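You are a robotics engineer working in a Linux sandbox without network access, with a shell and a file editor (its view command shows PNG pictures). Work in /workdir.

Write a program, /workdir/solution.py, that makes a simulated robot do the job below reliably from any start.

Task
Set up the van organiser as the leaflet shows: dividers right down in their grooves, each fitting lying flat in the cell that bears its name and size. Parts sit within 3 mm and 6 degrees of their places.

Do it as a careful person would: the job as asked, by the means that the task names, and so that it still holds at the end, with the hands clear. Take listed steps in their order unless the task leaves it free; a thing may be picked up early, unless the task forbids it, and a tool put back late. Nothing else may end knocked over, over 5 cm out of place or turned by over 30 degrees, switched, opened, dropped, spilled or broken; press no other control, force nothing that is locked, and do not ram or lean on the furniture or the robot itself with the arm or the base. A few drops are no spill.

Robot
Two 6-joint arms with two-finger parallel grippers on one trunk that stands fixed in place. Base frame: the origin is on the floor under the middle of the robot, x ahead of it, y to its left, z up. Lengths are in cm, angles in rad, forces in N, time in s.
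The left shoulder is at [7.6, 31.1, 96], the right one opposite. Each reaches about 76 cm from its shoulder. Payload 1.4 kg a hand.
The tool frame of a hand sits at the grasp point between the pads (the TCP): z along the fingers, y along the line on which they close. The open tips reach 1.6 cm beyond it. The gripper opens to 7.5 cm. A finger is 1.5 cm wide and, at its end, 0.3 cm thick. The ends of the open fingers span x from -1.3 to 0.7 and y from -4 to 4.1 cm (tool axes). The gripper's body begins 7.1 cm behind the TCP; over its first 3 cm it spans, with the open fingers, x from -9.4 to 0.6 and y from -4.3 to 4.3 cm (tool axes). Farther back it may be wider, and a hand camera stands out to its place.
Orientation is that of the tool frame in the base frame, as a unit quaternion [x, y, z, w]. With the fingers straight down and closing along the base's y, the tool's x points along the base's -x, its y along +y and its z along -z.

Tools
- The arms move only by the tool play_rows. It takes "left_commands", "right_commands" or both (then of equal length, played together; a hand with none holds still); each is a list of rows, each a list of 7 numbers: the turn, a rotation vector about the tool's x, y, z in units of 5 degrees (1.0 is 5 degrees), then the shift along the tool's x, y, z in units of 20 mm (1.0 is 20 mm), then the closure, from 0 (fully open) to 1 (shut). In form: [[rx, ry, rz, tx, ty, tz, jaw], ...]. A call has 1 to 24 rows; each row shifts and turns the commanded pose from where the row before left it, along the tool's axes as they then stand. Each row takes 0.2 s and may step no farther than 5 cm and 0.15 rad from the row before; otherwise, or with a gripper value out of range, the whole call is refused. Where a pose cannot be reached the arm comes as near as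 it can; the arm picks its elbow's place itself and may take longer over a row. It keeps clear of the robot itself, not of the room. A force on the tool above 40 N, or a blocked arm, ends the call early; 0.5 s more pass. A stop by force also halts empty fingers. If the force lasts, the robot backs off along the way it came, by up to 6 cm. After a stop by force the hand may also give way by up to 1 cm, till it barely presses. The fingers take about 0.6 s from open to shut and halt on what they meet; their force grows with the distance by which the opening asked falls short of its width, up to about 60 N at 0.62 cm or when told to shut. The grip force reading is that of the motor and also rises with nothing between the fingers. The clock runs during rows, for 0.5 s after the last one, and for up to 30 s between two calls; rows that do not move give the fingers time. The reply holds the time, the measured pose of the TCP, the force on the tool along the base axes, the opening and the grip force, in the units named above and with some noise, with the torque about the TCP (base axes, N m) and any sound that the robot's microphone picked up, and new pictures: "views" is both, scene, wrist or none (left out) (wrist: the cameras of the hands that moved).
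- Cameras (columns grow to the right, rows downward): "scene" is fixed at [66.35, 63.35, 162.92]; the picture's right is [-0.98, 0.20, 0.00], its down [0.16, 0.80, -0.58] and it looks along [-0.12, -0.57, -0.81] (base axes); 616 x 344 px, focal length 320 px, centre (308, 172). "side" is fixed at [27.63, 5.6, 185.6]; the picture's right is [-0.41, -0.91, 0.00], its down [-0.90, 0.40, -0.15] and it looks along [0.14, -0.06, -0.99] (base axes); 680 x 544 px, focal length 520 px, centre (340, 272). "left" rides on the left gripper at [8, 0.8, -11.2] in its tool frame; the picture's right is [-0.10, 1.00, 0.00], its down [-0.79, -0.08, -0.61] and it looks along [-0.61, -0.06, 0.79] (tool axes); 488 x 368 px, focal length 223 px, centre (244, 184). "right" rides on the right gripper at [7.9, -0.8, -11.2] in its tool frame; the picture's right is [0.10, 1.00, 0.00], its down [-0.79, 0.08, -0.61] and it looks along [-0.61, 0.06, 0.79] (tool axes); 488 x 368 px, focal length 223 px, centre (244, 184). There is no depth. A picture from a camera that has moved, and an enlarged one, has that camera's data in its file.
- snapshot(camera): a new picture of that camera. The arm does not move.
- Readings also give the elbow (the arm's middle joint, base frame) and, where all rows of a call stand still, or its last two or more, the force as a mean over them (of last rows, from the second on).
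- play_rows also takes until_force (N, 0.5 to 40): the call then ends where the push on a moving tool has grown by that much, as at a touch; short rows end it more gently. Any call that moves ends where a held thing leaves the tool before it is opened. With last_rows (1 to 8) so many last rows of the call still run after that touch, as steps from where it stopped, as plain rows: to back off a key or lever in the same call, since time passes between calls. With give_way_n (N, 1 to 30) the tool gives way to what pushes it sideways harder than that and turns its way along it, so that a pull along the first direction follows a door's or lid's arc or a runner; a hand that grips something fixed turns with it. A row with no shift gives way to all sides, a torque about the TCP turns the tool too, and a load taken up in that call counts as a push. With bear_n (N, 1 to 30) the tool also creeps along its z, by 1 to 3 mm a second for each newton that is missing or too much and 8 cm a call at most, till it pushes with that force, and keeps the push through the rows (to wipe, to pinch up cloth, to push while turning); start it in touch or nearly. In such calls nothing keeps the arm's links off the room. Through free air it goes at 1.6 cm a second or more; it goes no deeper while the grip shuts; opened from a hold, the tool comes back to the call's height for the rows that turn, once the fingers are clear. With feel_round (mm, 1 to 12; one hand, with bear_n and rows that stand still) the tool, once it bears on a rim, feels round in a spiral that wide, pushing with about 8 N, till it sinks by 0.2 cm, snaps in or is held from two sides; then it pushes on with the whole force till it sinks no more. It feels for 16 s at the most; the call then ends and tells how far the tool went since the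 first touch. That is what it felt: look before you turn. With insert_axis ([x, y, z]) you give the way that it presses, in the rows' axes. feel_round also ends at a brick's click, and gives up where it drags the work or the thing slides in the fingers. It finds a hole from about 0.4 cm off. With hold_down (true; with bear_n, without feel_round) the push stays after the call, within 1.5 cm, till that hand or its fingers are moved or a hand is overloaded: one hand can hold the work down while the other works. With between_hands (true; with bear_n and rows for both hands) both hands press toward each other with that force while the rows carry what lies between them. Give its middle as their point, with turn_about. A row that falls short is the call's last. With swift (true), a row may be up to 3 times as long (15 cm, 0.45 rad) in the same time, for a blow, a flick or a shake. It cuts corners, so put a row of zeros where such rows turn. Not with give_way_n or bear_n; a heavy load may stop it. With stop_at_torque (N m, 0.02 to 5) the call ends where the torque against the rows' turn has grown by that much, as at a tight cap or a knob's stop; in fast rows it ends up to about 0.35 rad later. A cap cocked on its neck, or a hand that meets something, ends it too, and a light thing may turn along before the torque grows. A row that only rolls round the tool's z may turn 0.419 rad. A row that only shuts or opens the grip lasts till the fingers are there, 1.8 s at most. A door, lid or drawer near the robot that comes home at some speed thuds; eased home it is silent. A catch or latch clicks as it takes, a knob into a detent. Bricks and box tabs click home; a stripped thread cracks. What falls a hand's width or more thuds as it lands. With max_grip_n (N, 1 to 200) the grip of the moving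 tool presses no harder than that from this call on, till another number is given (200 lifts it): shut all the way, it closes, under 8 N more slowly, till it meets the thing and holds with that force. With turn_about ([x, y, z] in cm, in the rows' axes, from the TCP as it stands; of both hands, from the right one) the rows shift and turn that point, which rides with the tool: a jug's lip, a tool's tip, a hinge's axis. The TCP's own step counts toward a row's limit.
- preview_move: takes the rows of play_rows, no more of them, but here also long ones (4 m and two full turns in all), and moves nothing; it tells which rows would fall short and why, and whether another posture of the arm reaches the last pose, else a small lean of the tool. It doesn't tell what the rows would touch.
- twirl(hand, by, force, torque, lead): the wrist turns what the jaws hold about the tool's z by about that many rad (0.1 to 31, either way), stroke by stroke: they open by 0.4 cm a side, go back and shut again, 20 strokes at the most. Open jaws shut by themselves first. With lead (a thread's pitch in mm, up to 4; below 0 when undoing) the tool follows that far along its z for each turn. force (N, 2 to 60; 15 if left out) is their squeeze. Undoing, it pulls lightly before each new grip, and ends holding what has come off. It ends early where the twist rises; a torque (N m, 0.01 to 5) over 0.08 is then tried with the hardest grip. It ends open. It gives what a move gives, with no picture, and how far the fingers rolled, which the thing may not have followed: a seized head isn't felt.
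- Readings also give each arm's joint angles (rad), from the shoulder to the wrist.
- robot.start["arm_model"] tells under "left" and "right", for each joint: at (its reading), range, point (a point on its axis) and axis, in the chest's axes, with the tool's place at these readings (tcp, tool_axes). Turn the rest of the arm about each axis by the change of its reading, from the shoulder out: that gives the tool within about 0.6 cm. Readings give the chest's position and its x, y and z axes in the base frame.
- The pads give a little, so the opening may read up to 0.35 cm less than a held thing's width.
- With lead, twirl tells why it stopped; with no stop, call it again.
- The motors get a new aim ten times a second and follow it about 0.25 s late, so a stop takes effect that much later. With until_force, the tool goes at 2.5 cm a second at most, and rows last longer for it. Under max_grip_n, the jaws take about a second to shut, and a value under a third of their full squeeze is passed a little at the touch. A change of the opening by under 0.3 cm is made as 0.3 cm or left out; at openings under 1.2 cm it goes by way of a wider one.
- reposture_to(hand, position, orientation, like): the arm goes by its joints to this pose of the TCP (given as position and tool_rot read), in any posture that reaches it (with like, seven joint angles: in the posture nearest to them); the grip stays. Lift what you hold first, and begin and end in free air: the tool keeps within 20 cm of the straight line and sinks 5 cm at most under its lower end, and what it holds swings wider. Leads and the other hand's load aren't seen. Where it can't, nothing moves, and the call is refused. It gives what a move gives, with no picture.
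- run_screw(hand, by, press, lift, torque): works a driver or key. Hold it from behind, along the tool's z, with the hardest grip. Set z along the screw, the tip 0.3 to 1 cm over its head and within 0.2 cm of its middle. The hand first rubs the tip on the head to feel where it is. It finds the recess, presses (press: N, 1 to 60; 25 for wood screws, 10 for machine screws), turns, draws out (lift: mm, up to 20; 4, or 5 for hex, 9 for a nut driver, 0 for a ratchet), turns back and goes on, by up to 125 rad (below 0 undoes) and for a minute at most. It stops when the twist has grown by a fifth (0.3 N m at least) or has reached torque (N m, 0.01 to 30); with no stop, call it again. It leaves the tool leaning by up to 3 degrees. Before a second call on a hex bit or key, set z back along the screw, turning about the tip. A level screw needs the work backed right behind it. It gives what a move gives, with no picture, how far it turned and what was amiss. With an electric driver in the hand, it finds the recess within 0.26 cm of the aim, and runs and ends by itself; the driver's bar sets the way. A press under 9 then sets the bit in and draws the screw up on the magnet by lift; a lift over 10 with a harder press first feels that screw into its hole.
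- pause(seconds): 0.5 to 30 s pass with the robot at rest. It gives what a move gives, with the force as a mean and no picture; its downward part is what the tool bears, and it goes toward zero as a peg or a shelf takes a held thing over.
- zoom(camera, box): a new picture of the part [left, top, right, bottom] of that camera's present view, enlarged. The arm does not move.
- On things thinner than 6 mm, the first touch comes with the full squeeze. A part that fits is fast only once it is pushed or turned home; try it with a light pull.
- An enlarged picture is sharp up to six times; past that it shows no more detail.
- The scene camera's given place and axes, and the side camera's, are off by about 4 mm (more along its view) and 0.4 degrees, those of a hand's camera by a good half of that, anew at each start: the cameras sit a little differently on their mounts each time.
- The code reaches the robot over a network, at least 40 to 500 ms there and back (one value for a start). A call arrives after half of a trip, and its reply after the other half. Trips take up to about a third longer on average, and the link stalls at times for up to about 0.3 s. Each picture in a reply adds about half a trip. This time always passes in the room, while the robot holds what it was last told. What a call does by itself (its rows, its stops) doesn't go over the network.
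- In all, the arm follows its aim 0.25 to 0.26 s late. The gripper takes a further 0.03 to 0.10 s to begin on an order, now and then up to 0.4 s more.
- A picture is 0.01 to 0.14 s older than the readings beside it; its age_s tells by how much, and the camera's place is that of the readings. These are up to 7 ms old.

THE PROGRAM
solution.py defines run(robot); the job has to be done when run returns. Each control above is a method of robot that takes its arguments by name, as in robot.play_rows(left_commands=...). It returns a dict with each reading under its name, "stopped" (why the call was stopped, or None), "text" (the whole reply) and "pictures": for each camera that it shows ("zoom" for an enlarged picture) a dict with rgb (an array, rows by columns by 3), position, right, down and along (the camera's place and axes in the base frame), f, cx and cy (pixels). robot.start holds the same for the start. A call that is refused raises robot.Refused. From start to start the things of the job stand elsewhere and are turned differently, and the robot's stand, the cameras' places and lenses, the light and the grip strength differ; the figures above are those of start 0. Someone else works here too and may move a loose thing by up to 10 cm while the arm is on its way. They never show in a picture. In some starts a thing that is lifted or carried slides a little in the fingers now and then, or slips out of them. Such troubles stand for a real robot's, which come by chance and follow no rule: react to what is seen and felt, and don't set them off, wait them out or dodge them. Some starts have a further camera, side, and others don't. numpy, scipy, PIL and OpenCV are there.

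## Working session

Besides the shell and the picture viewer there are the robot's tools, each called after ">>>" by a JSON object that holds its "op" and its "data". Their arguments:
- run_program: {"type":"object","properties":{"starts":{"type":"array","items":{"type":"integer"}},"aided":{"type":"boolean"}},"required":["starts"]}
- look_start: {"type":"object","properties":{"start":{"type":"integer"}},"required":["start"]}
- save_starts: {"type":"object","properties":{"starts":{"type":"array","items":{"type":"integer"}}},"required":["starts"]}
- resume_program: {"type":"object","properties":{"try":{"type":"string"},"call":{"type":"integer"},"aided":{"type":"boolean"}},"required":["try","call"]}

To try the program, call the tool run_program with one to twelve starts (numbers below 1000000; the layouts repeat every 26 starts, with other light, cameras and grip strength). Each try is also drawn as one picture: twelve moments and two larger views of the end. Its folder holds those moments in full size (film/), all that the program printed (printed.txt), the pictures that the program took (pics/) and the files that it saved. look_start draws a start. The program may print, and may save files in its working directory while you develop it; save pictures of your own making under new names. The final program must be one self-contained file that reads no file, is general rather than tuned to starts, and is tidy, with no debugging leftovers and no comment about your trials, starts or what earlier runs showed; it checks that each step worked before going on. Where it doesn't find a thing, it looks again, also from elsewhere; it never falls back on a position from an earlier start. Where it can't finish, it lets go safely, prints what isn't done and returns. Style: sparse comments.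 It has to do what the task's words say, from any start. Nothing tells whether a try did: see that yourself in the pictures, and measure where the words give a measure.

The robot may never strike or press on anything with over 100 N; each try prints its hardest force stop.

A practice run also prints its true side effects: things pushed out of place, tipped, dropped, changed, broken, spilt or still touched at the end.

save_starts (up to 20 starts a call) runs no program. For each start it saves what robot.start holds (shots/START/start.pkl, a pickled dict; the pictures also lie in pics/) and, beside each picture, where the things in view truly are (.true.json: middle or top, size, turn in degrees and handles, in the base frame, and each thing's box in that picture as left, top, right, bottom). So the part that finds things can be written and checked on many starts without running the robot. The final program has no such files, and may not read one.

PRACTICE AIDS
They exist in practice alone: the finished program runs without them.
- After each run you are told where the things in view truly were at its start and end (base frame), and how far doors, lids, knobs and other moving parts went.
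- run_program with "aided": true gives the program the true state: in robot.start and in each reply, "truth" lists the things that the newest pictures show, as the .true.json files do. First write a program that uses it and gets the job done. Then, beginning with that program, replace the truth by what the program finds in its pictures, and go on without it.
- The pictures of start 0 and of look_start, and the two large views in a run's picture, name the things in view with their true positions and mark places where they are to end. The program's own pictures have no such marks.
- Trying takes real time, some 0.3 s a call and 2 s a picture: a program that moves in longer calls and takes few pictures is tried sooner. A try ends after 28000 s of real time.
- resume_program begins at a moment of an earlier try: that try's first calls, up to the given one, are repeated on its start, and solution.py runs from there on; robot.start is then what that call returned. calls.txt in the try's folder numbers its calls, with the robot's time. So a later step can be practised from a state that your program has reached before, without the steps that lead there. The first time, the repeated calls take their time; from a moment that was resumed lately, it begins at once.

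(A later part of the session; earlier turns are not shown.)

```bash
cd /workdir && cat src/a_base.py src/c_arm.py
```

```text
"""Sets up the van organiser: six dividers, then the large and the small fittings.

All places are in the tray's frame: origin under its middle, x to the far row, y to the left, cm.
"""
import collections
import contextlib
import functools
import itertools

import cv2
import numpy as np
from scipy.ndimage import gaussian_filter, gaussian_filter1d
from scipy.optimize import linear_sum_assignment
from scipy.spatial.transform import Rotation

rad = np.radians
norm = np.linalg.norm
EX, EY, EZ = np.eye(3)
DOWN = np.diag([-1.0, 1.0, -1.0])


class Trouble(Exception):
    """A step did not work."""


class Hopeless(Exception):
    """There is no point in trying further."""


# ---------------------------------------------------------------- geometry

def rot(v):
    v = np.array(v, float)
    return Rotation.from_rotvec(v.reshape(-1, 3)).as_matrix().reshape(v.shape[:-1] + (3, 3))


def rotvec(R):
    return Rotation.from_matrix(np.array(R).reshape(-1, 3, 3)).as_rotvec().reshape(R.shape[:-2] + (3,))


def frame(R=np.eye(3), p=(0, 0, 0)):
    R, p = np.asarray(R, float), np.asarray(p, float)
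    T = np.zeros(np.broadcast_shapes(R.shape[:-2], p.shape[:-1]) + (4, 4))
    T[..., :3, :3], T[..., :3, 3], T[..., 3, 3] = R, p, 1
    return T


def flat(x, y, z, yaw=0.0):
    return frame(rot(EZ * yaw), (x, y, z))


def inv(T):
    R = np.swapaxes(T[..., :3, :3], -1, -2)
    return frame(R, -(R @ T[..., :3, 3:])[..., 0])


def twist(v):
    return frame(rot(v[..., 3:]), v[..., :3])


def untwist(T):
    return np.concatenate([T[..., :3, 3], rotvec(T[..., :3, :3])], -1)


def moved(T, shift):
    return frame(T[..., :3, :3], T[..., :3, 3] + shift)


def apply(T, points):
    return points @ np.swapaxes(T[..., :3, :3], -1, -2) + T[..., None, :3, 3]


def unit(v):
    return v / np.maximum(norm(v, axis=-1, keepdims=True), 1e-9)


def dot(a, b):
    return (a * b).sum(-1)


def between(A, B, t):
    """Poses on the straight way from A to B."""
    t = np.asarray(t, float)[..., None]
    turn = rotvec(A[:3, :3].T @ B[:3, :3])
    return frame(A[:3, :3] @ rot(t * turn), A[:3, 3] + t * (B[:3, 3] - A[:3, 3]))


def gap(A, B):
    """Distance and angle between poses."""
    d = untwist(inv(A) @ B)
    return norm(d[..., :3], axis=-1), norm(d[..., 3:], axis=-1)


def box_distance(points, box):
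    d = np.maximum(box[0] - points, points - box[1])
    return norm(np.maximum(d, 0), axis=-1) + np.minimum(d.max(-1), 0)


# ---------------------------------------------------------------- the arm's links

UPPER, FORE, BEND, WRIST = 26.4, np.hypot(6, 24.5), np.arctan2(6, 24.5), 7.4
LIMITS = np.array([[-2.58, 3.01], [-1.53, 2.05], [0.42, 3.05], [-1.535, 1.535], [0.04, 3.1], [-2.059, 2.059]])


def radial(angle):
    c, s = np.cos(angle), np.sin(angle)
    return np.stack([c, s, 0 * c], -1), np.stack([-s, c, 0 * c], -1)


def forward(q, side):
    """Tool pose in the base frame; side is 1 for the left arm and -1 for the right."""
    out, across = radial(-side * q[..., 0])
    _, q2, q3, q4, q5, q6 = np.moveaxis(q, -1, 0)[..., None]

    def link(angle):
        return out * np.sin(angle) + EZ * np.cos(angle)

    pitch = q2 + q3 + q4
    wrist = [6, 30 * side, 96] + 2 * out + UPPER * link(q2) + FORE * link(q2 + q3 - BEND) + WRIST * link(pitch)
    z = link(pitch) * np.sin(q5) - side * np.cos(q5) * across
    x = link(pitch + np.pi / 2)
    x = x * np.cos(q6) - side * np.cross(z, x) * np.sin(q6)
    return frame(np.stack([x, np.cross(z, x), z], -1), wrist + 16.63 * z + 4.4 * x)


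def inverse(T, side):
    x, z = T[..., :3, 0], T[..., :3, 2]
    wrist = T[..., :3, 3] - 16.63 * z - 4.4 * x - [6, 30 * side, 96]
    yaw = np.arctan2(wrist[..., 1], wrist[..., 0])
    out, across = radial(yaw)
    pitch = np.arctan2(dot(z, out), z[..., 2]) % (2 * np.pi)
    r = dot(wrist, out) - 2 - WRIST * np.sin(pitch)
    h = wrist[..., 2] - WRIST * np.cos(pitch)
    elbow = np.arccos(np.clip((r * r + h * h - UPPER ** 2 - FORE ** 2) / (2 * UPPER * FORE), -1, 1))
    q2 = np.arctan2(r, h) - np.arctan2(FORE * np.sin(elbow), UPPER + FORE * np.cos(elbow))
    x0 = out * np.cos(pitch)[..., None] - EZ * np.sin(pitch)[..., None]
    q5 = np.arccos(np.clip(-side * dot(z, across), -1, 1))
    q6 = -side * np.arctan2(dot(np.cross(x0, x), z), dot(x0, x))
    return np.stack([-side * yaw, q2, elbow + BEND, pitch - q2 - elbow - BEND, q5, q6], -1)


def joint_room(q):
    return np.minimum(q - LIMITS[:, 0], LIMITS[:, 1] - q).min(-1)


def stretch(q):
    """1 for a straight elbow, with which the arm is least exact, and about 0 for a well bent one."""
    return np.exp((LIMITS[2, 0] - q[..., 2]) / 0.14)


def bent(q):
    """The same posture, drawn in a little if its elbow is nearly straight."""
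    return q + np.maximum(0, 0.72 - q[..., 2:3]) * [0, -0.5, 1, -0.5, 0, 0]

from b_things import *  #DEV

# ---------------------------------------------------------------- one arm

class Calibration:
    """Where the tool truly is for given joint readings, learnt from pictures of the tray."""

    # Base in the tray's frame, camera mount, joint zeros, backlash, sag.
    SPREAD = np.r_[[1.5] * 3, rad([0.4, 0.4, 3]), [0.25] * 3, [rad(0.25)] * 3,
                   [rad(2.5)] * 6, [rad(0.06)] * 6, [rad(0.4)] * 3]
    USUAL = np.r_[np.zeros(18), rad([-0.15, -0.07, -0.01, -0.08, -0.17, -0.13, 0.1, 0.15, 0.4])]

    def __init__(self, side, base, mount):
        self.side, self.base0, self.mount0 = side, base, mount
        self.params = self.USUAL
        self.sights = []
        self.local = None

    @property
    def mount(self):
        return self.mount0 @ twist(self.params[6:12])

    @staticmethod
    def offsets(p, q, lean):
        a = np.sin(np.cumsum(q[..., 1:4], -1) - [0, BEND, 0]) * [0.7, 0.6, 0.3]
        load = np.cumsum(a[..., ::-1], -1)[..., ::-1] - [1.0, 0.7, 0.1]
        return p[..., 12:18] + p[..., 18:24] * lean + (p[..., 24:27] * load) @ np.eye(6)[1:4]

    def offset(self, q, lean):
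        d = self.offsets(self.params, q, lean)
        if self.local:
            d = d + self.local[1] * np.exp(-dot(q - self.local[0], q - self.local[0]) / 0.2)[..., None]
        return d

    def shortfall(self, T):
        """By how much a stretched arm falls short, near where that was last seen."""
        if not self.local:
            return 0
        off = T[..., :3, 3] - forward(self.local[0], self.side)[:3, 3]
        return self.local[2] * np.exp(-dot(off, off) / 150)[..., None]

    def tool(self, q, lean=0):
        T = forward(q + self.offset(q, lean), self.side)
        return self.base0 @ twist(self.params[:6]) @ moved(T, self.shortfall(T))

    def joints(self, T, lean=0):
        T = inv(self.base0 @ twist(self.params[:6])) @ T
        q = inverse(moved(T, -self.shortfall(T)), self.side)
        return q - self.offset(q - self.params[12:18], lean)

    def cameras(self, p, q, lean):
        tool = forward(q + self.offsets(p, q, lean), self.side)
        return self.base0 @ twist(p[..., :6]) @ tool @ self.mount0 @ twist(p[..., 6:12])

    def learn(self, q, lean, camera, covariance):
        self.sights.append((q, lean, camera, covariance))
        q, lean, camera, covariance = map(np.array, zip(*self.sights))
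        steps = np.r_[np.zeros((1, len(self.SPREAD))), np.diag(self.SPREAD) * 1e-3]
        weight, out = np.ones(len(q)), radial(-self.side * q[:, 0])[0] * 0.9 * stretch(q)[:, None]
        for _ in range(3):
            miss = untwist(inv(camera) @ self.cameras((self.params + steps)[:, None], q, lean))
            J = np.moveaxis(miss[1:] - miss[0], 0, -1) * 1e3
            play = np.dstack([J[..., 12:18] / self.SPREAD[12:18] * rad(0.12), J[..., :3] @ out[..., None] / self.SPREAD[0]])
            trust = np.linalg.inv(covariance + play @ np.swapaxes(play, 1, 2))
            W = trust * weight[:, None, None]
            H = np.einsum('nia,nij,njb->ab', J, W, J, optimize=True) + np.eye(len(self.SPREAD))
            step = -np.linalg.solve(H, np.einsum('nia,nij,nj->a', J, W, miss[0]) + (self.params - self.USUAL) / self.SPREAD)
            self.params = self.params + step * self.SPREAD
            rest = miss[0] + J @ step
            weight = 1 / (1 + np.einsum('ni,nij,nj->n', rest, trust, rest) / 30)
        pull = trust[-1] @ rest[-1]
        given = -play[-1].T @ pull
        self.local = q[-1], rad(0.12) * given[:6], out[-1] * given[6]
        return pull


class Arm:
    """Moves in joint space and leads each joint by as much as its friction holds it back."""

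    def __init__(self, robot, name, base):
        self.robot, self.name = robot, name
        self.side = 1 if name == 'left' else -1
        self.closure = 0.0
        self.load, self.grip, self.twin, self.astray = None, None, None, False
        self.lag = rad([[-0.3, -2.1, -0.9, -1.3, -1.1, -0.9], [0.3, 1.4, 0.9, 1.15, 1.1, 0.9]])
        self.lean = np.zeros(6)
        self.q = None
        self.read(robot.start)
        self.aim = self.q
        mount = inv(forward(self.q, self.side)) @ camera_pose(robot.start['pictures'][name])
        self.model = Calibration(self.side, base, mount)

    def read(self, reply):
        R = Rotation.from_quat(reply[self.name + '_tool_rot']).as_matrix()
        q = inverse(frame(R, reply[self.name + '_position']), self.side)
        if self.q is not None:
            self.lean = np.clip(self.lean + (q - self.q) / rad(0.25), -1, 1)
        self.q, self.width, self.reply = q, reply[self.name + '_gripper_width'], reply

    @property
    def tool(self):
        return self.model.tool(self.q, self.lean)

    @property
    def shoulder(self):
        return apply(self.model.base0, np.array([[6, 30 * self.side, 96]]))[0]

    @property
    def holding(self):
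        return self.load is not None and self.width > 0.06

    def solids(self):
        """The hand and the forearm."""
        tool, half = self.tool, self.width / 2
        boxes = [[[x0, -half - y, z0], [x1, half + y, z1]] for x0, x1, y, z0, z1 in HAND_BOXES]
        wrist = apply(tool, np.array([[-4.4, 0, -16.6]]))[0]
        elbow = apply(self.model.base0, np.array([self.reply[self.name + '_elbow']]))[0]
        x = unit(elbow - wrist)
        y = unit(np.cross(EZ, x))
        forearm = Solid(frame(np.c_[x, y, np.cross(x, y)], (wrist + elbow) / 2), (norm(elbow - wrist) / 2, 6, 6), True)
        return [forearm] + [Solid.upright(box).placed(tool) for box in (*boxes, *BODY_BOXES)]

    def balls(self):
        """The hand and its load, in the tool's frame."""
        if not self.load:
            return hand_balls(max(self.width, 7.5 * (1 - self.closure)), self.side)
        load = self.load.balls
        return np.r_[hand_balls(self.width, self.side), np.c_[apply(self.grip, load[:, :3]), load[:, 3]]]

    def joints(self, T):
        return self.model.joints(T, self.lean)

    def take(self, part, grip):
        self.load, self.grip = part, grip
        self.carry()

    def carry(self):
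        if self.load:
            self.load.pose = self.tool @ self.grip

    def send(self, aims, rest=1, **options):
        """Plays rows through the given joint aims."""
        rows, marks, pose = [], [], forward(self.aim, self.side)
        for aim in np.clip(np.reshape(aims, (-1, 6)), LIMITS[:, 0] + 0.004, LIMITS[:, 1] - 0.004):
            far, turn = gap(pose, forward(aim, self.side))
            count = int(max(far / 4.2, turn / 0.13)) + 1
            marks += list(np.linspace(self.aim, aim, count + 1)[1:])
            for goal in forward(np.array(marks[-count:]), self.side):
                d = untwist(inv(pose) @ goal)
                rows.append([*map(float, np.r_[np.degrees(d[3:]) / 5, d[:3] / 2]), self.closure])
                pose = goal
            self.aim = aim
        rows += [[0.0] * 6 + [self.closure]] * rest
        marks += [self.aim] * rest
        for i in range(0, len(rows), 24):
            reply = self.robot.play_rows(**{self.name + '_commands': rows[i:i + 24]}, **options)
            self.read(reply)
            self.carry()
            mark, short = marks[i:i + 24][-1], any('out of reach' in key for key in reply)
            if reply['stopped'] or short: dbg('STOP', self.name, reply['stopped'], repr(reply['text'][:900]), self.q, mark)  #DBG
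            if reply['stopped'] or short:
                self.reset(self.q + self.lag.mean(0))
                if reply['stopped']:
                    self.twin.reset(self.twin.aim)
                if reply['stopped'] or (len(rows) > rest and np.abs(mark - self.q).max() > 0.1):
                    raise Trouble('the arm was stopped')
            if self.load and not self.holding:
                dbg('LOST', self.name, repr(reply['text'][:900]))  #DBG
                self.aim = mark
                raise Trouble(f'the {self.load.name} has slipped out')

    def reset(self, aim):
        """Sets the commanded pose, from which rows count. It is unknown at the start and, for both hands, after a stop."""
        pose = forward(aim, self.side)
        try:
            self.read(self.robot.reposture_to(hand=self.name, position=pose[:3, 3].tolist(), like=np.insert(aim, 2, 0).tolist(),
                                              orientation=Rotation.from_matrix(pose[:3, :3]).as_quat().tolist()))
            self.astray = False
        except self.robot.Refused as refusal:
            dbg('REFUSED', refusal)  #DBG
            self.astray = True
        self.aim = aim
        self.carry()

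    def follow(self, path, free=True, **options):
        """Goes through the joint readings in path, one to a row."""
        path = np.vstack([self.q, path])
        middle, half = self.lag.mean(0), (self.lag[1] - self.lag[0]) / 2
        push = np.clip((self.aim - self.q - middle) / half, -1, 1)
        aims = []
        for a, b in zip(path, path[1:]):
            new = np.clip(push + (b - a) / rad(0.06), -1, 1)
            if not aims and np.abs(new - push).max() > 0.5:
                aims.append(a + middle + half * np.clip(new, np.minimum(push, -0.7), np.maximum(push, 0.7)))
            push = new
            aims.append(b + middle + half * push)
        self.send(aims, **options)
        if free:
            lag = self.aim - self.q
            if np.abs(lag).max() > rad(3.5): dbg('LAG', self.name, np.degrees(lag), self.q)  #DBG
            for k, sign in enumerate((-1, 1)):
                went = (sign * (self.q - path[0]) > rad(0.4)) & (sign * push > 0.99)
                self.lag[k] += 0.4 * went * (1 - stretch(self.q) ** 0.4) * np.clip(lag - self.lag[k], -rad(1), rad(1))

    def line(self, goal, step=1.0, **options):
        start = self.tool
        far, turn = gap(start, goal)
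        count = int(max(far, turn * 20) / step) + 1
        self.follow(self.joints(between(start, goal, np.arange(1, count + 1) / count)), **options)

    def swing(self, q, **options):
        far, turn = gap(forward(self.q, self.side), forward(q, self.side))
        count = int(max(far / 2.6, turn / 0.09, np.abs(q - self.q).max() / 0.1)) + 3
        t = (1 - np.cos(np.pi * np.arange(1, count + 1) / count)) / 2
        self.follow(self.q + t[:, None] * (q - self.q), **options)
        if self.astray:
            self.reset(self.aim)

    def relax(self):
        """The hand dips when a straight elbow begins to bend, so that is done slowly and higher up."""
        if self.q[2] < 0.57:
            self.swing(self.q + [0, -0.07, 0, 0.07, 0, 0])
            self.follow(np.linspace(self.q, bent(self.q), 19)[1:], rest=5)

    def open_to(self, width, rest=2, **options):
        self.closure = float(np.clip(1 - width / 7.5, 0, 1))
        self.send([], rest, **options)

    def nudge(self, goal, point, slack, limit):
        """One small correction of the tool's point towards goal, by as few joints as will do.

        slack is the error that does not matter: along x, y, z and about them. True if no more than that was left.
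        """
        poses = self.model.tool(self.q + np.r_[np.zeros((1, 6)), np.eye(6) * 1e-4], self.lean)
        miss = np.c_[apply(goal, point[None]) - apply(poses, point[None])[:, 0],
                     rotvec(goal[:3, :3] @ np.swapaxes(poses[:, :3, :3], 1, 2))] / slack
        if np.abs(miss[0]).max() < 1:
            return True
        if norm(miss[0, :3] * slack[:3]) > limit or norm(miss[0, 3:] * slack[3:]) > limit / 12:
            dbg('MET', self.name, miss[0] * slack, self.q, np.degrees(self.aim - self.q), self.reply[self.name + '_wrist_force'])  #DBG
            raise Trouble('the hand met something')
        J = (miss[0] - miss[1:]).T / 1e-4
        sets = np.array(list(itertools.product((0, 1), repeat=6))[1:])
        A = J * sets[:, None]
        At = np.swapaxes(A, 1, 2)
        dq = np.linalg.solve(At @ A + np.eye(6) * 100, (At @ miss[0])[..., None])[..., 0]
        scatter = ((J * rad(0.17)) ** 2).sum(0)
        cost = ((miss[0] - dq @ J.T) ** 2).sum(1) + sets @ (0.6 * scatter + 0.03)
        cost += 1e3 * (joint_room(self.q + dq) < 0.005)
        best = cost.argmin()
        dq, used = dq[best], sets[best] > 0
        band = self.lag.mean(0) + np.outer([-0.4, 0.4], self.lag[1] - self.lag[0])
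        lag = np.where(used, dq + np.where(dq > 0, self.lag[1], self.lag[0]), np.clip(self.aim - self.q, *band))
        stuck = used & (np.sign(dq) * (self.aim - self.q - lag) > -rad(0.1))
        lag = np.where(stuck, self.aim - self.q + np.sign(dq) * rad(0.12), lag)
        self.send([self.q + lag], 0)
        return False

    def settle(self, goal, point=np.zeros(3), slack=(0.1, 0.1, 0.15, 0.03, 0.03, 0.02), tries=10, limit=2.2):
        return any(self.nudge(goal, point, np.array(slack), limit) for _ in range(tries))


def camera_pose(picture):
    U, _, V = np.linalg.svd(np.c_[picture['right'], picture['down'], picture['along']])
    return frame(U @ V, picture['position'])
```

```bash
cd /workdir && cat src/g_look.py src/dbgtool.py; cat dev/build.py
```

```text
from e_find import *  #DEV
from f_plan import *  #DEV

# ---------------------------------------------------------------- getting about and looking

class Bench:
    """The two arms, what they have seen and how they get about."""

    def __init__(self, robot):
        self.robot, self.rng = robot, np.random.default_rng(0)
        pictures = robot.start['pictures']
        tray = rough_tray([View(p, camera_pose(p)) for name, p in pictures.items() if name in ('scene', 'side')], WORK_AREA)
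        self.arms = [Arm(robot, name, inv(tray)) for name in ('left', 'right')]
        self.arms[1].twin, self.arms[0].twin = self.arms
        self.dividers = [Divider(groove(row, y)) for row, ys in GROOVES.items() for y in ys]
        self.fittings = [Fitting(kind, size) for size in (22, 15) for kind in CELLS]
        self.parts = self.dividers + self.fittings
        self.fixed = [Solid.upright(box) for box in (BOARD, TABLE, NEIGHBOURS, *RAILS, *CHOCKS)]
        self.fixed.append(Solid.upright(TRUNK).placed(inv(tray)))
        self.tray, self.tray_lost, self.slide = np.eye(4), False, np.zeros(3)
        self.unseen = [Solid.upright([[-22, -56, 0], [24, 50, 5]])]
        self.leaflet = [Solid.upright([[18, -40, 0], [45, 40, 30]])]
        self.busy = None

    @property
    def clock(self):
        return max(arm.reply['clock'] for arm in self.arms)

    @staticmethod
    def shapes(parts, but=None):
        return [s for p in parts if p is not but and p.pose is not None for s in p.solids(p.pose)]

    def solids(self, but=None):
        return self.fixed + self.leaflet + [wall.placed(self.tray) for wall in TRAY] + self.shapes(self.parts, but)

    def obstacles(self, arm):
        unseen = self.unseen * any(part.pose is None for part in self.parts)
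        return self.solids(arm.load) + arm.twin.solids() + unseen

    def in_tray(self, pose):
        return pose is not None and (np.abs((inv(self.tray) @ pose)[:2, 3]) < (HALF_X, HALF_Y)).all()

    def shift_tray(self, tray):
        for part in self.parts:
            if self.in_tray(part.pose):
                part.pose = tray @ inv(self.tray) @ part.pose
        self.tray = tray
        for arm in self.arms:
            arm.carry()

    def park(self, arm):
        goal = inverse(frame(DOWN, (23, 48 * arm.side, 100)), arm.side)
        if np.abs(goal - arm.q).max() > 0.1:
            self.travel(arm, goal)

    def use(self, arm):
        if not arm.twin.load:
            self.park(arm.twin)
        self.busy = arm

    def correct(self, part, pose):
        part.pose = pose
        for arm in self.arms:
            if arm.load is part:
                arm.grip = inv(arm.tool) @ pose

    def travel(self, arm, goal):
        arm.relax()
        for q in route(arm, goal, self.obstacles(arm)):
            arm.swing(q)

    def sight(self, arm, picture):
        """The camera's pose on the tray, from the picture, or None if the tray isn't seen well enough."""
        back, sure = inv(self.tray), len(arm.model.sights) >= 4
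        guess = back @ arm.tool @ arm.model.mount
        solids = [solid.placed(back) for solid in self.shapes(self.parts) + arm.twin.solids()]
        dump('look', arm.name, arm.q, arm.lean, arm.width, picture, solids, guess, arm.reply.get('truth'), self.slide, arm.model.base0, arm.model.mount0, bool(arm.load))  #DBG
        fit = best_tray_fit(View(picture, guess, arm.model.mount, arm.width), solids, self.rng, self.tray_lost or not sure)
        lifted = sure and np.abs(apply(guess @ inv(fit.pose), WALLS[:, 0])[:, 2]).max() > 1.5 + stretch(arm.q)
        seen = fit.good and not lifted and (fit.firm or (sure and not self.tray_lost))
        self.tray_lost = not seen and (self.tray_lost or (sure and (fit.missing or (lifted and fit.firm))))
        dbg('      look', arm.name, 'no tray' if not seen else ((fit.pose @ inv(guess) @ back @ arm.tool)[:3, 3] - (back @ arm.tool)[:3, 3]) * 10, np.array(fit[2:]), 'MISSING' * int(self.tray_lost))  #DBG
        return fit if seen else None

    def learn(self, arm, fit):
        """Shares the error of the camera's expected pose between the arm's model and the tray's place."""
        G = untwist(inv(fit.pose) @ twist(np.eye(6)[[0, 1, 5]] * 1e-4) @ fit.pose).T * 1e4
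        miss = untwist(inv(self.tray @ fit.pose) @ arm.tool @ arm.model.mount)
        wide, doubt = np.diag([2, 2, 0.1]) ** 2, np.diag([0.15] * 3 + [0.004] * 3) ** 2
        x, y, yaw = wide @ G.T @ np.linalg.solve(fit.covariance + doubt + G @ wide @ G.T, miss)
        if self.slide.any() and (np.hypot(x, y) > 0.6 + 1.5 * stretch(arm.q) or abs(yaw) > 0.025):
            dbg('SHOVED', x, y, yaw, fit.firm)  #DBG
            if not fit.firm:
                self.tray_lost = True
                return
            self.shift_tray(self.tray @ flat(x, y, 0, yaw))
        G = G * self.slide
        x, y, yaw = self.slide * (G.T @ arm.model.learn(arm.q, arm.lean, self.tray @ fit.pose, fit.covariance + G @ G.T))
        self.shift_tray(self.tray @ flat(x, y, 0, yaw))

    def look(self, arm, guide=True):
        """A picture from the hand. Only a guide corrects what is known; else the picture is posed by the tray."""
        arm.send([], 1, views='wrist')
        picture = arm.reply['pictures'][arm.name]
        fit = self.sight(arm, picture)
        if fit and guide:
            self.learn(arm, fit)
        pose = self.tray @ fit.pose if fit and not guide else arm.tool @ arm.model.mount
        view = View(picture, pose, arm.model.mount, arm.width, self.tray)
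        view.screens = arm.twin.solids()
        view.picture = picture; view.truth = arm.reply.get('truth'); view.width = arm.width; watch_truth(view.truth)  #DBG
        return view

    def find_tray(self, arms):
        """If the tray is no longer where it was, looks for it from high up."""
        views = []
        for y in (0, 0, 14, -14):
            if self.tray_lost:
                arm = self.aim(arms, apply(self.tray, y * EY[None])[0], (37, 33, 29), [view.eye for view in views])
                views += [self.look(arm)] if arm else []
                if arm and self.tray_lost:
                    self.shift_tray(rough_tray(views, np.zeros(3)))
                    self.look(arm)
                dbg('FIND TRAY', self.tray[:3, 3], self.tray_lost)  #DBG
        if self.tray_lost:
            raise Hopeless('the tray was not found')

    def look_closely(self, arm, part, guide=True):
        """An enlarged picture of where the part is thought to be."""
        view = self.look(arm, guide)
        if self.tray_lost:
            raise Trouble('the tray has moved')
        uv = view.project(np.vstack([s.outline() for s in part.solids(part.pose)]))
        low, high = np.clip([uv.min(0), uv.max(0)], 0, view.size)
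        margin = 1.3 * view.f / norm(part.pose[:3, 3] - view.eye)
        half = view.size * np.clip((((high - low) / 2 + margin) / view.size).max(), 1 / 12, 1 / 2)
        middle = np.clip((low + high) / 2, half, view.size - half)
        reply = self.robot.zoom(camera=arm.name, box=[int(round(v)) for v in np.r_[middle - half, middle + half]])
        close = View(reply['pictures']['zoom'], view.pose, view.mount, arm.width, self.tray)
        close.screens, close.whole = view.screens, view
        close.picture = reply['pictures']['zoom']; close.truth = view.truth; close.width = arm.width  #DBG
        return close

    def aim(self, arms, point, distances, unlike=(), side=EZ):
        """Brings the camera of the first of the arms that can to look at a point. Returns that arm, or None."""
        for arm, distance in itertools.product(arms, distances):
            berth = [Solid(s.pose, s.half + 2.5) for s in arm.twin.solids()[1:] if arm.twin.load]
            q = viewpoint(arm, point, distance, self.obstacles(arm) + berth, unlike, side)
            if q is not None:
                with contextlib.suppress(Trouble):
                    self.use(arm)
                    arm.closure = 1.0
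                    self.travel(arm, q)
                    return arm
        return None

    def nearest(self, point):
        return sorted(self.arms, key=lambda arm: norm(arm.shoulder - point) - 8 * (arm is self.busy))

    def calibrate(self, arm):
        """Looks at the tray from several sides till the arm's model is good."""
        eyes = []
        for x, y, distance in ((-3, 3, 33), (-4, 8, 26), (0, -2, 28), (-5, 9, 22), (2, 6, 24), (-4, 2, 22), (0, 0, 32),
                               (-5, 12, 30), (-5, -4, 30), (0, 8, 28)):
            if len(arm.model.sights) < 6 and self.aim([arm], np.array([x, y * arm.side, 0.0]), [distance], eyes):
                eyes.append(self.look(arm).eye)
        if len(arm.model.sights) < 4:
            raise Hopeless('the tray was not found')

    def sweep(self, arm, earlier=()):
        """Pictures of this arm's half of the bench."""
        spots = (-13, 10), (-11, 35), (12, 36), (13, 22), (-2, 46), (15, 0)
        eyes = [view.eye for view in earlier]
        return [self.look(arm) for x, y in spots if self.aim([arm], np.array([x, y * arm.side, 0.0]), [31], eyes)]

    def survey(self):
        views = []
        for arm in self.arms[::-1]:
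            arm.reset(arm.q)
            self.calibrate(arm)
            views += self.sweep(arm)
        self.slide = np.array([0.1, 0.1, 0.005])
        foot = find_leaflet(views)
        if foot is not None:
            self.leaflet = leaflet_solids(foot)
        for divider, y in zip(self.dividers, RACK_Y):
            divider.pose = flat(RACK_X, y, Divider.HALF[2])
        self.sort_out(views)

    def inspect(self, part):
        """Takes a close look at a part and corrects its pose; False if it isn't about there."""
        pose, share = (self.inspect_divider if part.kind == 'divider' else self.inspect_fitting)(part)
        if share < part.PROOF:
            self.lose(part)
        else:
            self.correct(part, part.upright(pose))
        return part.pose is not None

    def view_of(self, part, side=EZ):
        """A list with a close view of the part, from elsewhere than the last ones; empty if none can be had."""
        middle = apply(part.pose, part.middle[None])[0]
        arm = self.aim([arm for arm in self.nearest(middle) if not arm.load], middle, (22, 19, 27, 33), part.eyes[-2:], side)
        views = [self.look_closely(arm, part)] if arm else []
        part.eyes += [view.eye for view in views]
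        return views

    def inspect_fitting(self, part):
        best = part.pose, 0.0
        for _ in range(3):
            for view in self.view_of(part) if best[1] < 0.78 else ():
                fit = refine(part, part.pose, view, self.solids(part), self.tray)
                note('inspect', view, part, *fit, self.solids(part))  #DBG
                best = best_fit([best, fit])
                part.pose = best[0] if best[1] > part.PROOF else part.pose
        return best

    def inspect_divider(self, part):
        """Seen from both sides. A divider whose top edge is along a groove's top is right down in it."""
        views = [view for way in (0.6, -0.6) for view in self.view_of(part, unit(EZ + way * part.pose[:3, 1] * [1, 1, 0]))]
        for view in views * int(self.in_tray(part.pose)):
            view.pose = self.tray @ inv(view.tray) @ view.pose
        others, seats = self.solids(part), self.tray @ SEATS
        far, turn = gap(seats, part.pose)
        starts = [(part.pose, s + YELLOW[:5]) for s in ([], ROUGH)] + [(part.pose, YELLOW[3:5])]
        fits = [fit_part(part, start, views, others, stages, TOPPLED) for start, stages in starts]
        for seat in seats[(far < 2.5) & (turn < 0.6)]:
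            pose, share = fit_part(part, seat, views, others, YELLOW[3:5], TOPPLED / 4)
            fits.append((pose, share + 0.08))
        pose, share = best_fit(fits)
        for view in views: note('inspect', view, part, pose, share, others)  #DBG
        if abs(pose[2, 2]) < 0.9 and not bevels_below(pose, views):
            pose = pose @ frame(rot(EX * np.pi))
        top = Divider.HALF * [[1, 0, 1], [-1, 0, 1]]
        off = apply(inv(seats) @ pose, top) - top + 0.12 * EZ
        seated = (np.abs(off) < (0.8, 0.35, 0.45)).all((1, 2)) & (gap(seats, pose)[1] < 0.4)
        return seats[seated.argmax()] if seated.any() else pose, share

    @staticmethod
    def lose(part):
        part.pose, part.last = None, part.pose[:3, 3] * [1, 1, 0]

    def search(self, part):
        """Looks for a part, first round where it last was and then all over the bench, twice."""
        views = []
        for effort in range(part.last is None, 3):
            if effort:
                for arm in self.nearest(np.zeros(3)):
                    views += self.sweep(arm, views)
            else:
                for out in radial(np.arange(5) * 2 * np.pi / 5)[0]:
                    eyes = [view.eye for view in views]
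                    arm = self.aim(self.nearest(part.last), part.last + 3 * out, (30, 25, 35), eyes, unit(EZ + 0.5 * out))
                    views += [self.look(arm)] if arm else []
            dump('search', [(v.picture, v.pose, v.mount, v.width, v.tray) for v in views], views[-1].truth, part.name, [(p.name, p.pose) for p in self.parts], self.tray, self.leaflet)  #DBG
            if part.kind == 'divider':
                part.pose = find_stray(part, views, self.leaflet + self.shapes(self.dividers), self.solids(), self.rng)
            else:
                self.match_fittings(views, afresh=effort == 2)
            if part.pose is not None and self.inspect(part):
                return True
        return False

    def sort_out(self, views):
        """Tells anew which is which among the fittings outside the tray."""
        loose = [part for part in self.fittings if not self.in_tray(part.pose)]
        for part in loose:
            part.pose = None
        for part, pose in find_fittings(loose, views, self.solids()).items():
            part.pose = pose

    def match_fittings(self, views, afresh):
        """Checks the fittings whose places seem empty, and finds all that are missing, large ones first."""
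        if afresh:
            self.sort_out(views)
        for part in self.fittings:
            if part.pose is not None:
                share, weight = cover(part, part.pose, views, self.solids(part))
                dbg('    cover', part.name, share, weight)  #DBG
                if weight > 0.5 and share < -0.1:
                    self.inspect(part)
        for part in sorted(self.fittings, key=area, reverse=True):
            if part.pose is None:
                alike = self.fixed[2:3] + self.leaflet + self.shapes(self.fittings)
                part.pose = find_stray(part, views, alike, self.solids(), self.rng)
import pickle, numpy as np, builtins
from PIL import Image
np.set_printoptions(precision=2,suppress=True,linewidth=200)
_f=None
def dbg(*a):
    global _f
    if _f is None: _f=open('log.txt','a')
    print(*[round(float(x),3) if isinstance(x,(float,np.floating)) else x for x in a],file=_f,flush=True)
def dump(*a):
    with open('dump.pkl','ab') as f: pickle.dump(a,f)
def loads(run):
    out=[]
    with open(f'/workdir/runs/{run}/dump.pkl','rb') as f:
        while True:
            try: out.append(pickle.load(f))
            except EOFError: return out
builtins.dbg=dbg;builtins.dump=dump
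import sys,re
if len(sys.argv)>1 and sys.argv[1]=='dev':
    open('/workdir/solution.py','w').write("import sys; sys.path[:0]=['/workdir/src','/workdir/dev']\nfrom wrap import *\n");sys.exit()
out=''
for m in 'a_base b_things c_arm d_view e_find f_plan g_look h_job'.split():
    lines=[l for l in open(f'/workdir/src/{m}.py').read().split('\n') if not l.rstrip().endswith(('#DEV','#DBG'))]
    out+='\n'.join(lines).strip('\n')+'\n\n\n'
out=re.sub(r'\n{4,}','\n\n\n',out).rstrip('\n')+'\n'
dest=sys.argv[1] if len(sys.argv)>1 else '/workdir/solution.py'
open(dest,'w').write(out)
compile(out,dest,'exec');print(len(out.split('\n')),'lines')
```

```bash
cd /workdir && ls runs | tail -30; ls dev; grep -n "TROUBLE\|MOVED\|LOST\|FIND\|MISSING\|REFUS\|SHOVED\|TIGHT\|CRASH\|^MET\|^LAG\|^PUT" runs/040_start39/log.txt | tail -50
```

```text
033_start133
033_start146
033_start153
033_start154
033_start155
033_start156
033_start157
033_start163
033_start164
033_start167
033_start170
033_start171
034_start163
035_start163
036_start163
037_start163
038_start163
039_start163
040_start135
040_start153
040_start157
040_start163
040_start183
040_start184
040_start188
040_start192
040_start196
040_start200
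040_start201
040_start39
__pycache__
aik.py
ba.py
build.py
cal.pkl
cal1.py
cal2.pkl
cal2.py
cal3.py
common.py
data.py
ed.py
ex.py
h1.py
inject_off.py
kin.py
log.txt
m1.py
m2.py
mont.py
ns.py
p1.py
p2.py
p3.py
p4.py
p5.py
p6.py
p7.py
prof.py
q1.py
q2.py
q3.py
q4.py
r1.py
r2.py
r3.py
r4.py
rig.py
s1.py
solution_028.py
t1.py
t10.py
t11.py
t2.py
t3.py
t4.py
t5.py
t6.py
t7.py
t8.py
t9.py
trayfit0.py
u1.py
u2.py
v1.py
v2.py
v3.py
v4.py
v5.py
v6.py
v7.py
v8.py
vis0.py
w1.py
w2.py
w3.py
w4.py
w5.py
w6.py
w7.py
w8.py
wrap.py
zs.py
44:PUT divider left 2.3 from [-8.6 23.   1.8] to [-5.1  6.   2.2] w 0.2 skew 0.0 gc 0.1 z [ 0.44 -0.   -0.9 ] 212.7
69:PUT divider right 0.9 from [-5.   6.   2.2] to [  5.1 -12.    2.2] w 0.2 skew 0.0 gc 0.4 z [ 0.67  0.   -0.74] 289.6
100:PUT divider left 1.2 from [-8.6 26.5  2. ] to [ 5.  -3.1  2.2] w 0.2 skew 0.0 gc 0.5 z [ 0.72  0.01 -0.7 ] 409.2
130:PUT divider left 0.7 from [-8.6 29.9  1.9] to [5.  5.9 2.2] w 0.2 skew 0.0 gc 0.3 z [ 0.67  0.   -0.74] 523.2
160:PUT divider left 0.6 from [-8.6 33.3  1.9] to [-5.1 -6.2  2.2] w 0.2 skew 0.0 gc 0.3 z [ 0.67  0.   -0.75] 619.0
190:PUT divider left 0.3 from [-8.5 36.7  1.9] to [-5.1  2.9  2.2] w 0.2 skew 0.0 gc 0.1 z [ 0.51 -0.   -0.86] 717.3
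220:PUT divider left 0.2 from [-8.5 40.1  1.9] to [-5.2 11.9  2.2] w 0.2 skew 0.0 gc 0.1 z [ 0.38 -0.   -0.93] 814.6
248:PUT cross 22 left 6.3 from [-11.6 -25.6   1.3] to [ 0.5 26.   1.3] w 2.596 skew 0.0 gc 1.2 z [ 0.16 -0.66 -0.74] 903.0
262:PUT cross 22 left 2.9 from [ 0.4 26.   1.3] to [ 4.8 11.9  1.7] w 2.596 skew 0.0 gc 1.2 z [ 0.41 -0.07 -0.91] 975.1
279:PUT tee 22 right 7.1 from [ -0.4 -40.7   1.3] to [ -6.2 -11.5   1.7] w 2.596 skew 0.0 gc 0.9 z [ 0.32  0.3  -0.9 ] 1038.3
293:PUT tee 22 left 4.1 from [ -6.2 -11.5   1.6] to [3.6 1.4 1.7] w 2.596 skew 0.0 gc 2.5 z [ 0.55 -0.36 -0.75] 1090.6
300:LAG left [ 0.64  0.2   3.76 -2.95  1.05  0.48] [0.47 1.16 0.79 0.55 1.82 0.43]
306:LAG left [-0.41 -3.58  1.34  0.13 -0.97 -0.81] [0.47 1.13 0.79 0.59 1.82 0.39]
312:PUT elbow 22 left 8.4 from [11.  24.7  1.3] to [-12.4 -25.6   1.3] w 2.596 skew 0.0 gc 1.0 z [ 0.72 -0.28 -0.63] 1168.7
326:PUT elbow 22 right 4.5 from [-12.4 -25.3   1.3] to [ 3.7 -6.4  1.7] w 2.596 skew 0.0 gc 2.3 z [-0.2   0.6  -0.77] 1239.6
343:PUT coupling 22 right 2.7 from [-12.6 -33.3   1.3] to [  5.1 -15.1   1.7] w 2.596 skew 0.0 gc 0.8 z [ 0.42  0.05 -0.91] 1308.8
364:PUT cross 15 right 2.4 from [ -0.9 -25.5   1. ] to [ -5.  -12.2   1.4] w 1.93 skew 0.0 gc 1.4 z [ 0.34  0.07 -0.94] 1381.5
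381:PUT tee 15 right 3.0 from [  8.3 -36.9   1. ] to [-6.5 -1.7  1.4] w 1.93 skew 0.0 gc 1.8 z [ 0.69  0.11 -0.72] 1433.5
398:PUT elbow 15 right 16.0 from [ 17.8 -34.8  -0.2] to [-15.2  -3.    1. ] w 1.93 skew -0.84 gc 7.6 z [ 0.76  0.19 -0.62] 1493.8
405:TROUBLE elbow 15 the elbow 15 was missed
407:MOVED small elbow [ 18.1 -36.5  -0.2] -> [ 20.3 -35.2  -0.2] 0 -91.0
409:TROUBLE elbow 15 the hands cannot get at the elbow 15
412:TROUBLE elbow 15 the hands cannot get at the elbow 15
415:TROUBLE elbow 15 the hands cannot get at the elbow 15
418:TROUBLE elbow 15 the hands cannot get at the elbow 15
421:TROUBLE elbow 15 the hands cannot get at the elbow 15
424:TROUBLE elbow 15 the hands cannot get at the elbow 15
427:TROUBLE elbow 15 the hands cannot get at the elbow 15
433:PUT coupling 15 left 2.4 from [ 5.8 32.3  1. ] to [-5.2 14.8  1.4] w 1.93 skew 0.0 gc 1.4 z [ 0.54 -0.02 -0.84] 1619.8
503:TROUBLE elbow 15 the hands cannot get at the elbow 15
506:TROUBLE elbow 15 the hands cannot get at the elbow 15
509:TROUBLE elbow 15 the hands cannot get at the elbow 15
512:TROUBLE elbow 15 the hands cannot get at the elbow 15
515:TROUBLE elbow 15 the hands cannot get at the elbow 15
518:TROUBLE elbow 15 the hands cannot get at the elbow 15
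521:TROUBLE elbow 15 the hands cannot get at the elbow 15
524:TROUBLE elbow 15 the hands cannot get at the elbow 15
582:TROUBLE elbow 15 the hands cannot get at the elbow 15
583:CRASH Traceback (most recent call last):
```

```bash
cd /workdir && sed -n 392,432p runs/040_start39/log.txt; cat dev/p1.py dev/p2.py dev/v3.py | head -120; ls runs/040_start39; ls -d runs/*_start13 runs/*_start39 runs/*_start65 runs/*_start143 runs/*_start117
```

```text
    down [-0.1  0.2  1.1 -0.5 -0.3 -0.2] [-6.3, -3.6, 1.9]
      look right [-0.26 -0.76  0.13] [168 188 256 277] 
    116 inspect tee 15 0.92 d [-0.  -0.2 -0.  -0.   0.  -0.1] ERR [ 0.2 -0.2 -0.4] yaw 0.4 tilt 0/0 tray [0.6 0.5] 0.5/0
DONE tee 15 1 1486.8
      look right no tray [0 0 0 0] 
    117 inspect elbow 15 0.90 d [ 2.4 -0.1 -0.  -0.1  0.  -3.4] ERR [ 2.  -2.  -0.4] yaw -0.0 tilt 0/0
PUT elbow 15 right 16.0 from [ 17.8 -34.8  -0.2] to [-15.2  -3.    1. ] w 1.93 skew -0.84 gc 7.6 z [ 0.76  0.19 -0.62] 1493.8
      look right no tray [0 0 0 0] 
    118 home elbow 15 0.67 d [ 1.4  2.1 -0.   0.8 -0.4 -0.5] ERR [ 4.2 -1.  -0.5] yaw -0.5 tilt 1/0
      look right no tray [0 0 0 0] 
    119 home elbow 15 0.62 d [-3.  -2.1 -0.4  0.4  0.4  0.4] ERR [ 0.7 -1.2 -1.1] yaw -0.1 tilt 1/0
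    at [ 0.6 -0.3 -0.9  0.  -1.6 -0.1] True [-0.13  1.38  0.8   0.11  1.27 -0.16]
    shut 0.0 1.93 [ 0.3 -1.1 -0.9  0.4 -1.7  0. ]
TROUBLE elbow 15 the elbow 15 was missed
      look right no tray [0 0 0 0] 
MOVED small elbow [ 18.1 -36.5  -0.2] -> [ 20.3 -35.2  -0.2] 0 -91.0
    120 inspect elbow 15 0.84 d [ 7.8 14.   0.2 -1.2  0.2 28.5] ERR [ 0.7 -1.3 -0.3] yaw -0.4 tilt 0/0
TROUBLE elbow 15 the hands cannot get at the elbow 15
      look right no tray [0 0 0 0] 
    121 inspect elbow 15 0.81 d [ 1.1  0.3 -0.  -0.   0.   0. ] ERR [ 1.8 -1.1 -0.3] yaw -0.4 tilt 0/0
TROUBLE elbow 15 the hands cannot get at the elbow 15
      look right no tray [0 0 0 0] 
    122 inspect elbow 15 0.92 d [-0.3 -0.8 -0.  -0.  -0.  -0.1] ERR [ 1.5 -1.9 -0.3] yaw -0.6 tilt 0/0
TROUBLE elbow 15 the hands cannot get at the elbow 15
      look right no tray [0 0 0 0] 
    123 inspect elbow 15 0.91 d [ 1.5  0.6  0.   0.  -0.   0.1] ERR [ 3.  -1.4 -0.3] yaw -0.5 tilt 0/0
TROUBLE elbow 15 the hands cannot get at the elbow 15
      look right no tray [0 0 0 0] 
    124 inspect elbow 15 0.80 d [-1.8  0.8 -0.  -0.   0.   0.2] ERR [ 1.3 -0.5 -0.4] yaw -0.4 tilt 0/0
TROUBLE elbow 15 the hands cannot get at the elbow 15
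      look right no tray [0 0 0 0] 
    125 inspect elbow 15 0.81 d [-0.3 -0.8  0.  -0.  -0.  -0.2] ERR [ 0.9 -1.3 -0.4] yaw -0.6 tilt 0/0
TROUBLE elbow 15 the hands cannot get at the elbow 15
      look right no tray [0 0 0 0] 
    126 inspect elbow 15 0.89 d [ 0.6 -0.4 -0.  -0.  -0.   0.1] ERR [ 1.6 -1.7 -0.4] yaw -0.5 tilt 0/0
TROUBLE elbow 15 the hands cannot get at the elbow 15
      look right no tray [0 0 0 0] 
    127 inspect elbow 15 0.86 d [-0.2  0.5 -0.  -0.   0.  -0.1] ERR [ 1.4 -1.2 -0.4] yaw -0.6 tilt 0/0
DONE elbow 15 8 1605.2
      look left no tray [ 0  0 49 49] 
    128 inspect coupling 15 0.88 d [ 1.2 -0.5  0.   0.  -0.   0. ] ERR [ 0.8  0.3 -0.3] yaw 0.1 tilt 0/0
import sys,time; sys.path[:0]=['/workdir/src','/workdir/dev']
from dbgtool import *
from h_job import *
from common import load,tray_xy,truth
def from_truth(f,t,o):
    c=np.array(t['centre'])-o;yaw=rad(t['yaw'])+{'tee':np.pi/2,'elbow':np.pi/2}.get(f.kind,0);R=rot(EZ*yaw)
    if 35>t['tilt']>3 and not (f.kind=='coupling' and (c[2]<0 or c[0]<13)) and c[2]>.2:
        d=c[:2]-np.clip(c[:2],BOARD[0,:2]+3,BOARD[1,:2]-3);d=unit(np.r_[d,0])
        if f.kind=='coupling': d=R[:,0]*np.sign(R[:,0]@d+1e-9)
        R=rot(np.cross(EZ,d)*rad(t['tilt']))@R
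    return frame(R,c-R@f.middle)
class R: pass
def make(st):
    r=R();r.start=load(st);o=tray_xy(st);J=Job(r)
    for a in J.arms: a.model.base0=inv(flat(*o))
    J.fixed[-1]=Solid.upright(TRUNK).placed(inv(flat(*o)))
    J.leaflet=leaflet_solids(flat(19,0,-1.2))
    for f in J.fittings: f.pose=from_truth(f,[t for t in truth(st) if t['name']==('large ' if f.size==22 else 'small ')+f.kind][0],o)
    for d,y in zip(J.dividers,RACK_Y): d.pose=flat(RACK_X,y,1.8)
    return J
if __name__=='__main__':
    J=make(22);f=J.fittings[5];print(f.name,f.pose.round(2))
    for p in J.parts[:11]: p.pose=p.target
    arm=J.arms[1];g=f.grasps;tools=f.pose@g.pose;q=arm.joints(tools);room=joint_room(q)
    free=clearance(J.solids(f),tools,hand_balls(g.width+PLAY,arm.side),1.0)
    for i in np.argsort(-np.where(free>0,room,-9))[:8]: print(round(room[i],3),round(free[i],2),q[i],tools[i][:3,2],g.width[i].round(1),g.cost[i].round(1))
    print()
    for i in np.argsort(-room)[:8]: print(round(room[i],3),round(free[i],2),q[i],tools[i][:3,2],g.width[i].round(1),g.cost[i].round(1))
    print(J.arms[1].reply['arm_model']['right'] if 'arm_model' in J.arms[1].reply else '')
from p1 import *
for st in map(int,sys.argv[1:]):
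    J=make(st);out=[];t0=time.time()
    for p in J.parts:
        w=p.name[:2]+p.name[-2:-1]+':'
        for n in range(4):
            m=plan_move(J.arms,p,p.target,J.solids(p),J.stages(p),True)
            if m.arm is None: w+='FAIL';break
            w+=m.arm.name[0].upper()+'%.0f'%m.cost;p.pose=m.place;p.detours+=1
            if J.in_place(p): break
            w+='(%.0f,%.0f)'%tuple(apply(p.pose,p.middle[None])[0,:2])
        p.pose=p.target;out.append(w.replace('die:',''))
    print(st,tray_xy(st)[:2].round(),' '.join(out),round(time.time()-t0),flush=True)
import sys
sys.path[:0]=['/workdir/src','/workdir/dev']
from dbgtool import *
from h_job import *
import pickle
MODELS={}
def model(nm):
    if nm not in MODELS: MODELS[nm]=Divider(np.eye(4)) if 'div' in nm else Fitting(nm.split()[0],int(nm.split()[1]))
    return MODELS[nm]
def labelled(item):
    run,pic,pose,mount,width,parts=item
    v=View(pic,pose,mount,width);walls=[s for s in TRAY if s.bounds[1,2]>1]
    div=[s for nm,p in parts if p is not None and 'div' in nm for s in model(nm).solids(p)]
    fit=[(nm,p) for nm,p in parts if p is not None and 'div' not in nm]
    allf=silhouette(v,[s for nm,p in fit for s in model(nm).solids(p)])
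    zone=(v.grounds[0][2]<-0.4)&(v.covered<.1)
    masks=[]
    for nm,p in fit:
        if abs(p[0,3])<9 and abs(p[1,3])<18:
            way=v.eye-p[:3,3]
            front=[s for s in walls+div if dot(np.clip(p[:3,3],*s.bounds)[:2]-p[:2,3],way[:2])>0]
            m=(cv2.erode(silhouette(v,model(nm).solids(p)),np.ones((3,3)))>0)&(cv2.dilate(silhouette(v,front),np.ones((3,3)))==0)&zone
            if m.sum()>150: masks.append(m)
    neg=zone&(cv2.dilate(allf,np.ones((7,7)))==0)
    return v,zone,masks,neg
def items(): return pickle.load(open('/tmp/traypix.pkl','rb'))
if __name__=='__main__':
    rng=np.random.default_rng(0);X=[]
    for k,item in enumerate(items()):
        v,zone,masks,neg=labelled(item)
        if not masks or zone.sum()<2000: continue
        outside,(wood,green,blue)=v.grounds
        L=np.log(cv2.GaussianBlur(v.rgb,(0,0),0.6).mean(-1)+2)
        z=zone&(v.yellow<0)
        thin=np.ones((int(0.4*v.f/v.eye[2])+1,)*2)
        label=(L-cv2.morphologyEx(L,cv2.MORPH_OPEN,thin))>0.15
        F=np.dstack([v.tint-blue,v.tint-np.median(v.tint[z],0),v.tint-wood,L-np.median(L[z]),L-np.percentile(L[z],75),v.yellow])
        for y,m in [(1,m) for m in masks]+[(0,neg&~label)]*len(masks):
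            f=F[m];X.append(np.c_[f[rng.integers(len(f),size=150)],np.full(150,y),np.full(150,k)])
    np.save('/tmp/trayfeat.npy',np.vstack(X))
calls.txt
dump.pkl
film
film.png
log.txt
n
pics
printed.txt
solution.py
runs/021_start13
runs/026_start39
runs/027_start65
runs/028_start117
runs/029_start143
runs/040_start39
```

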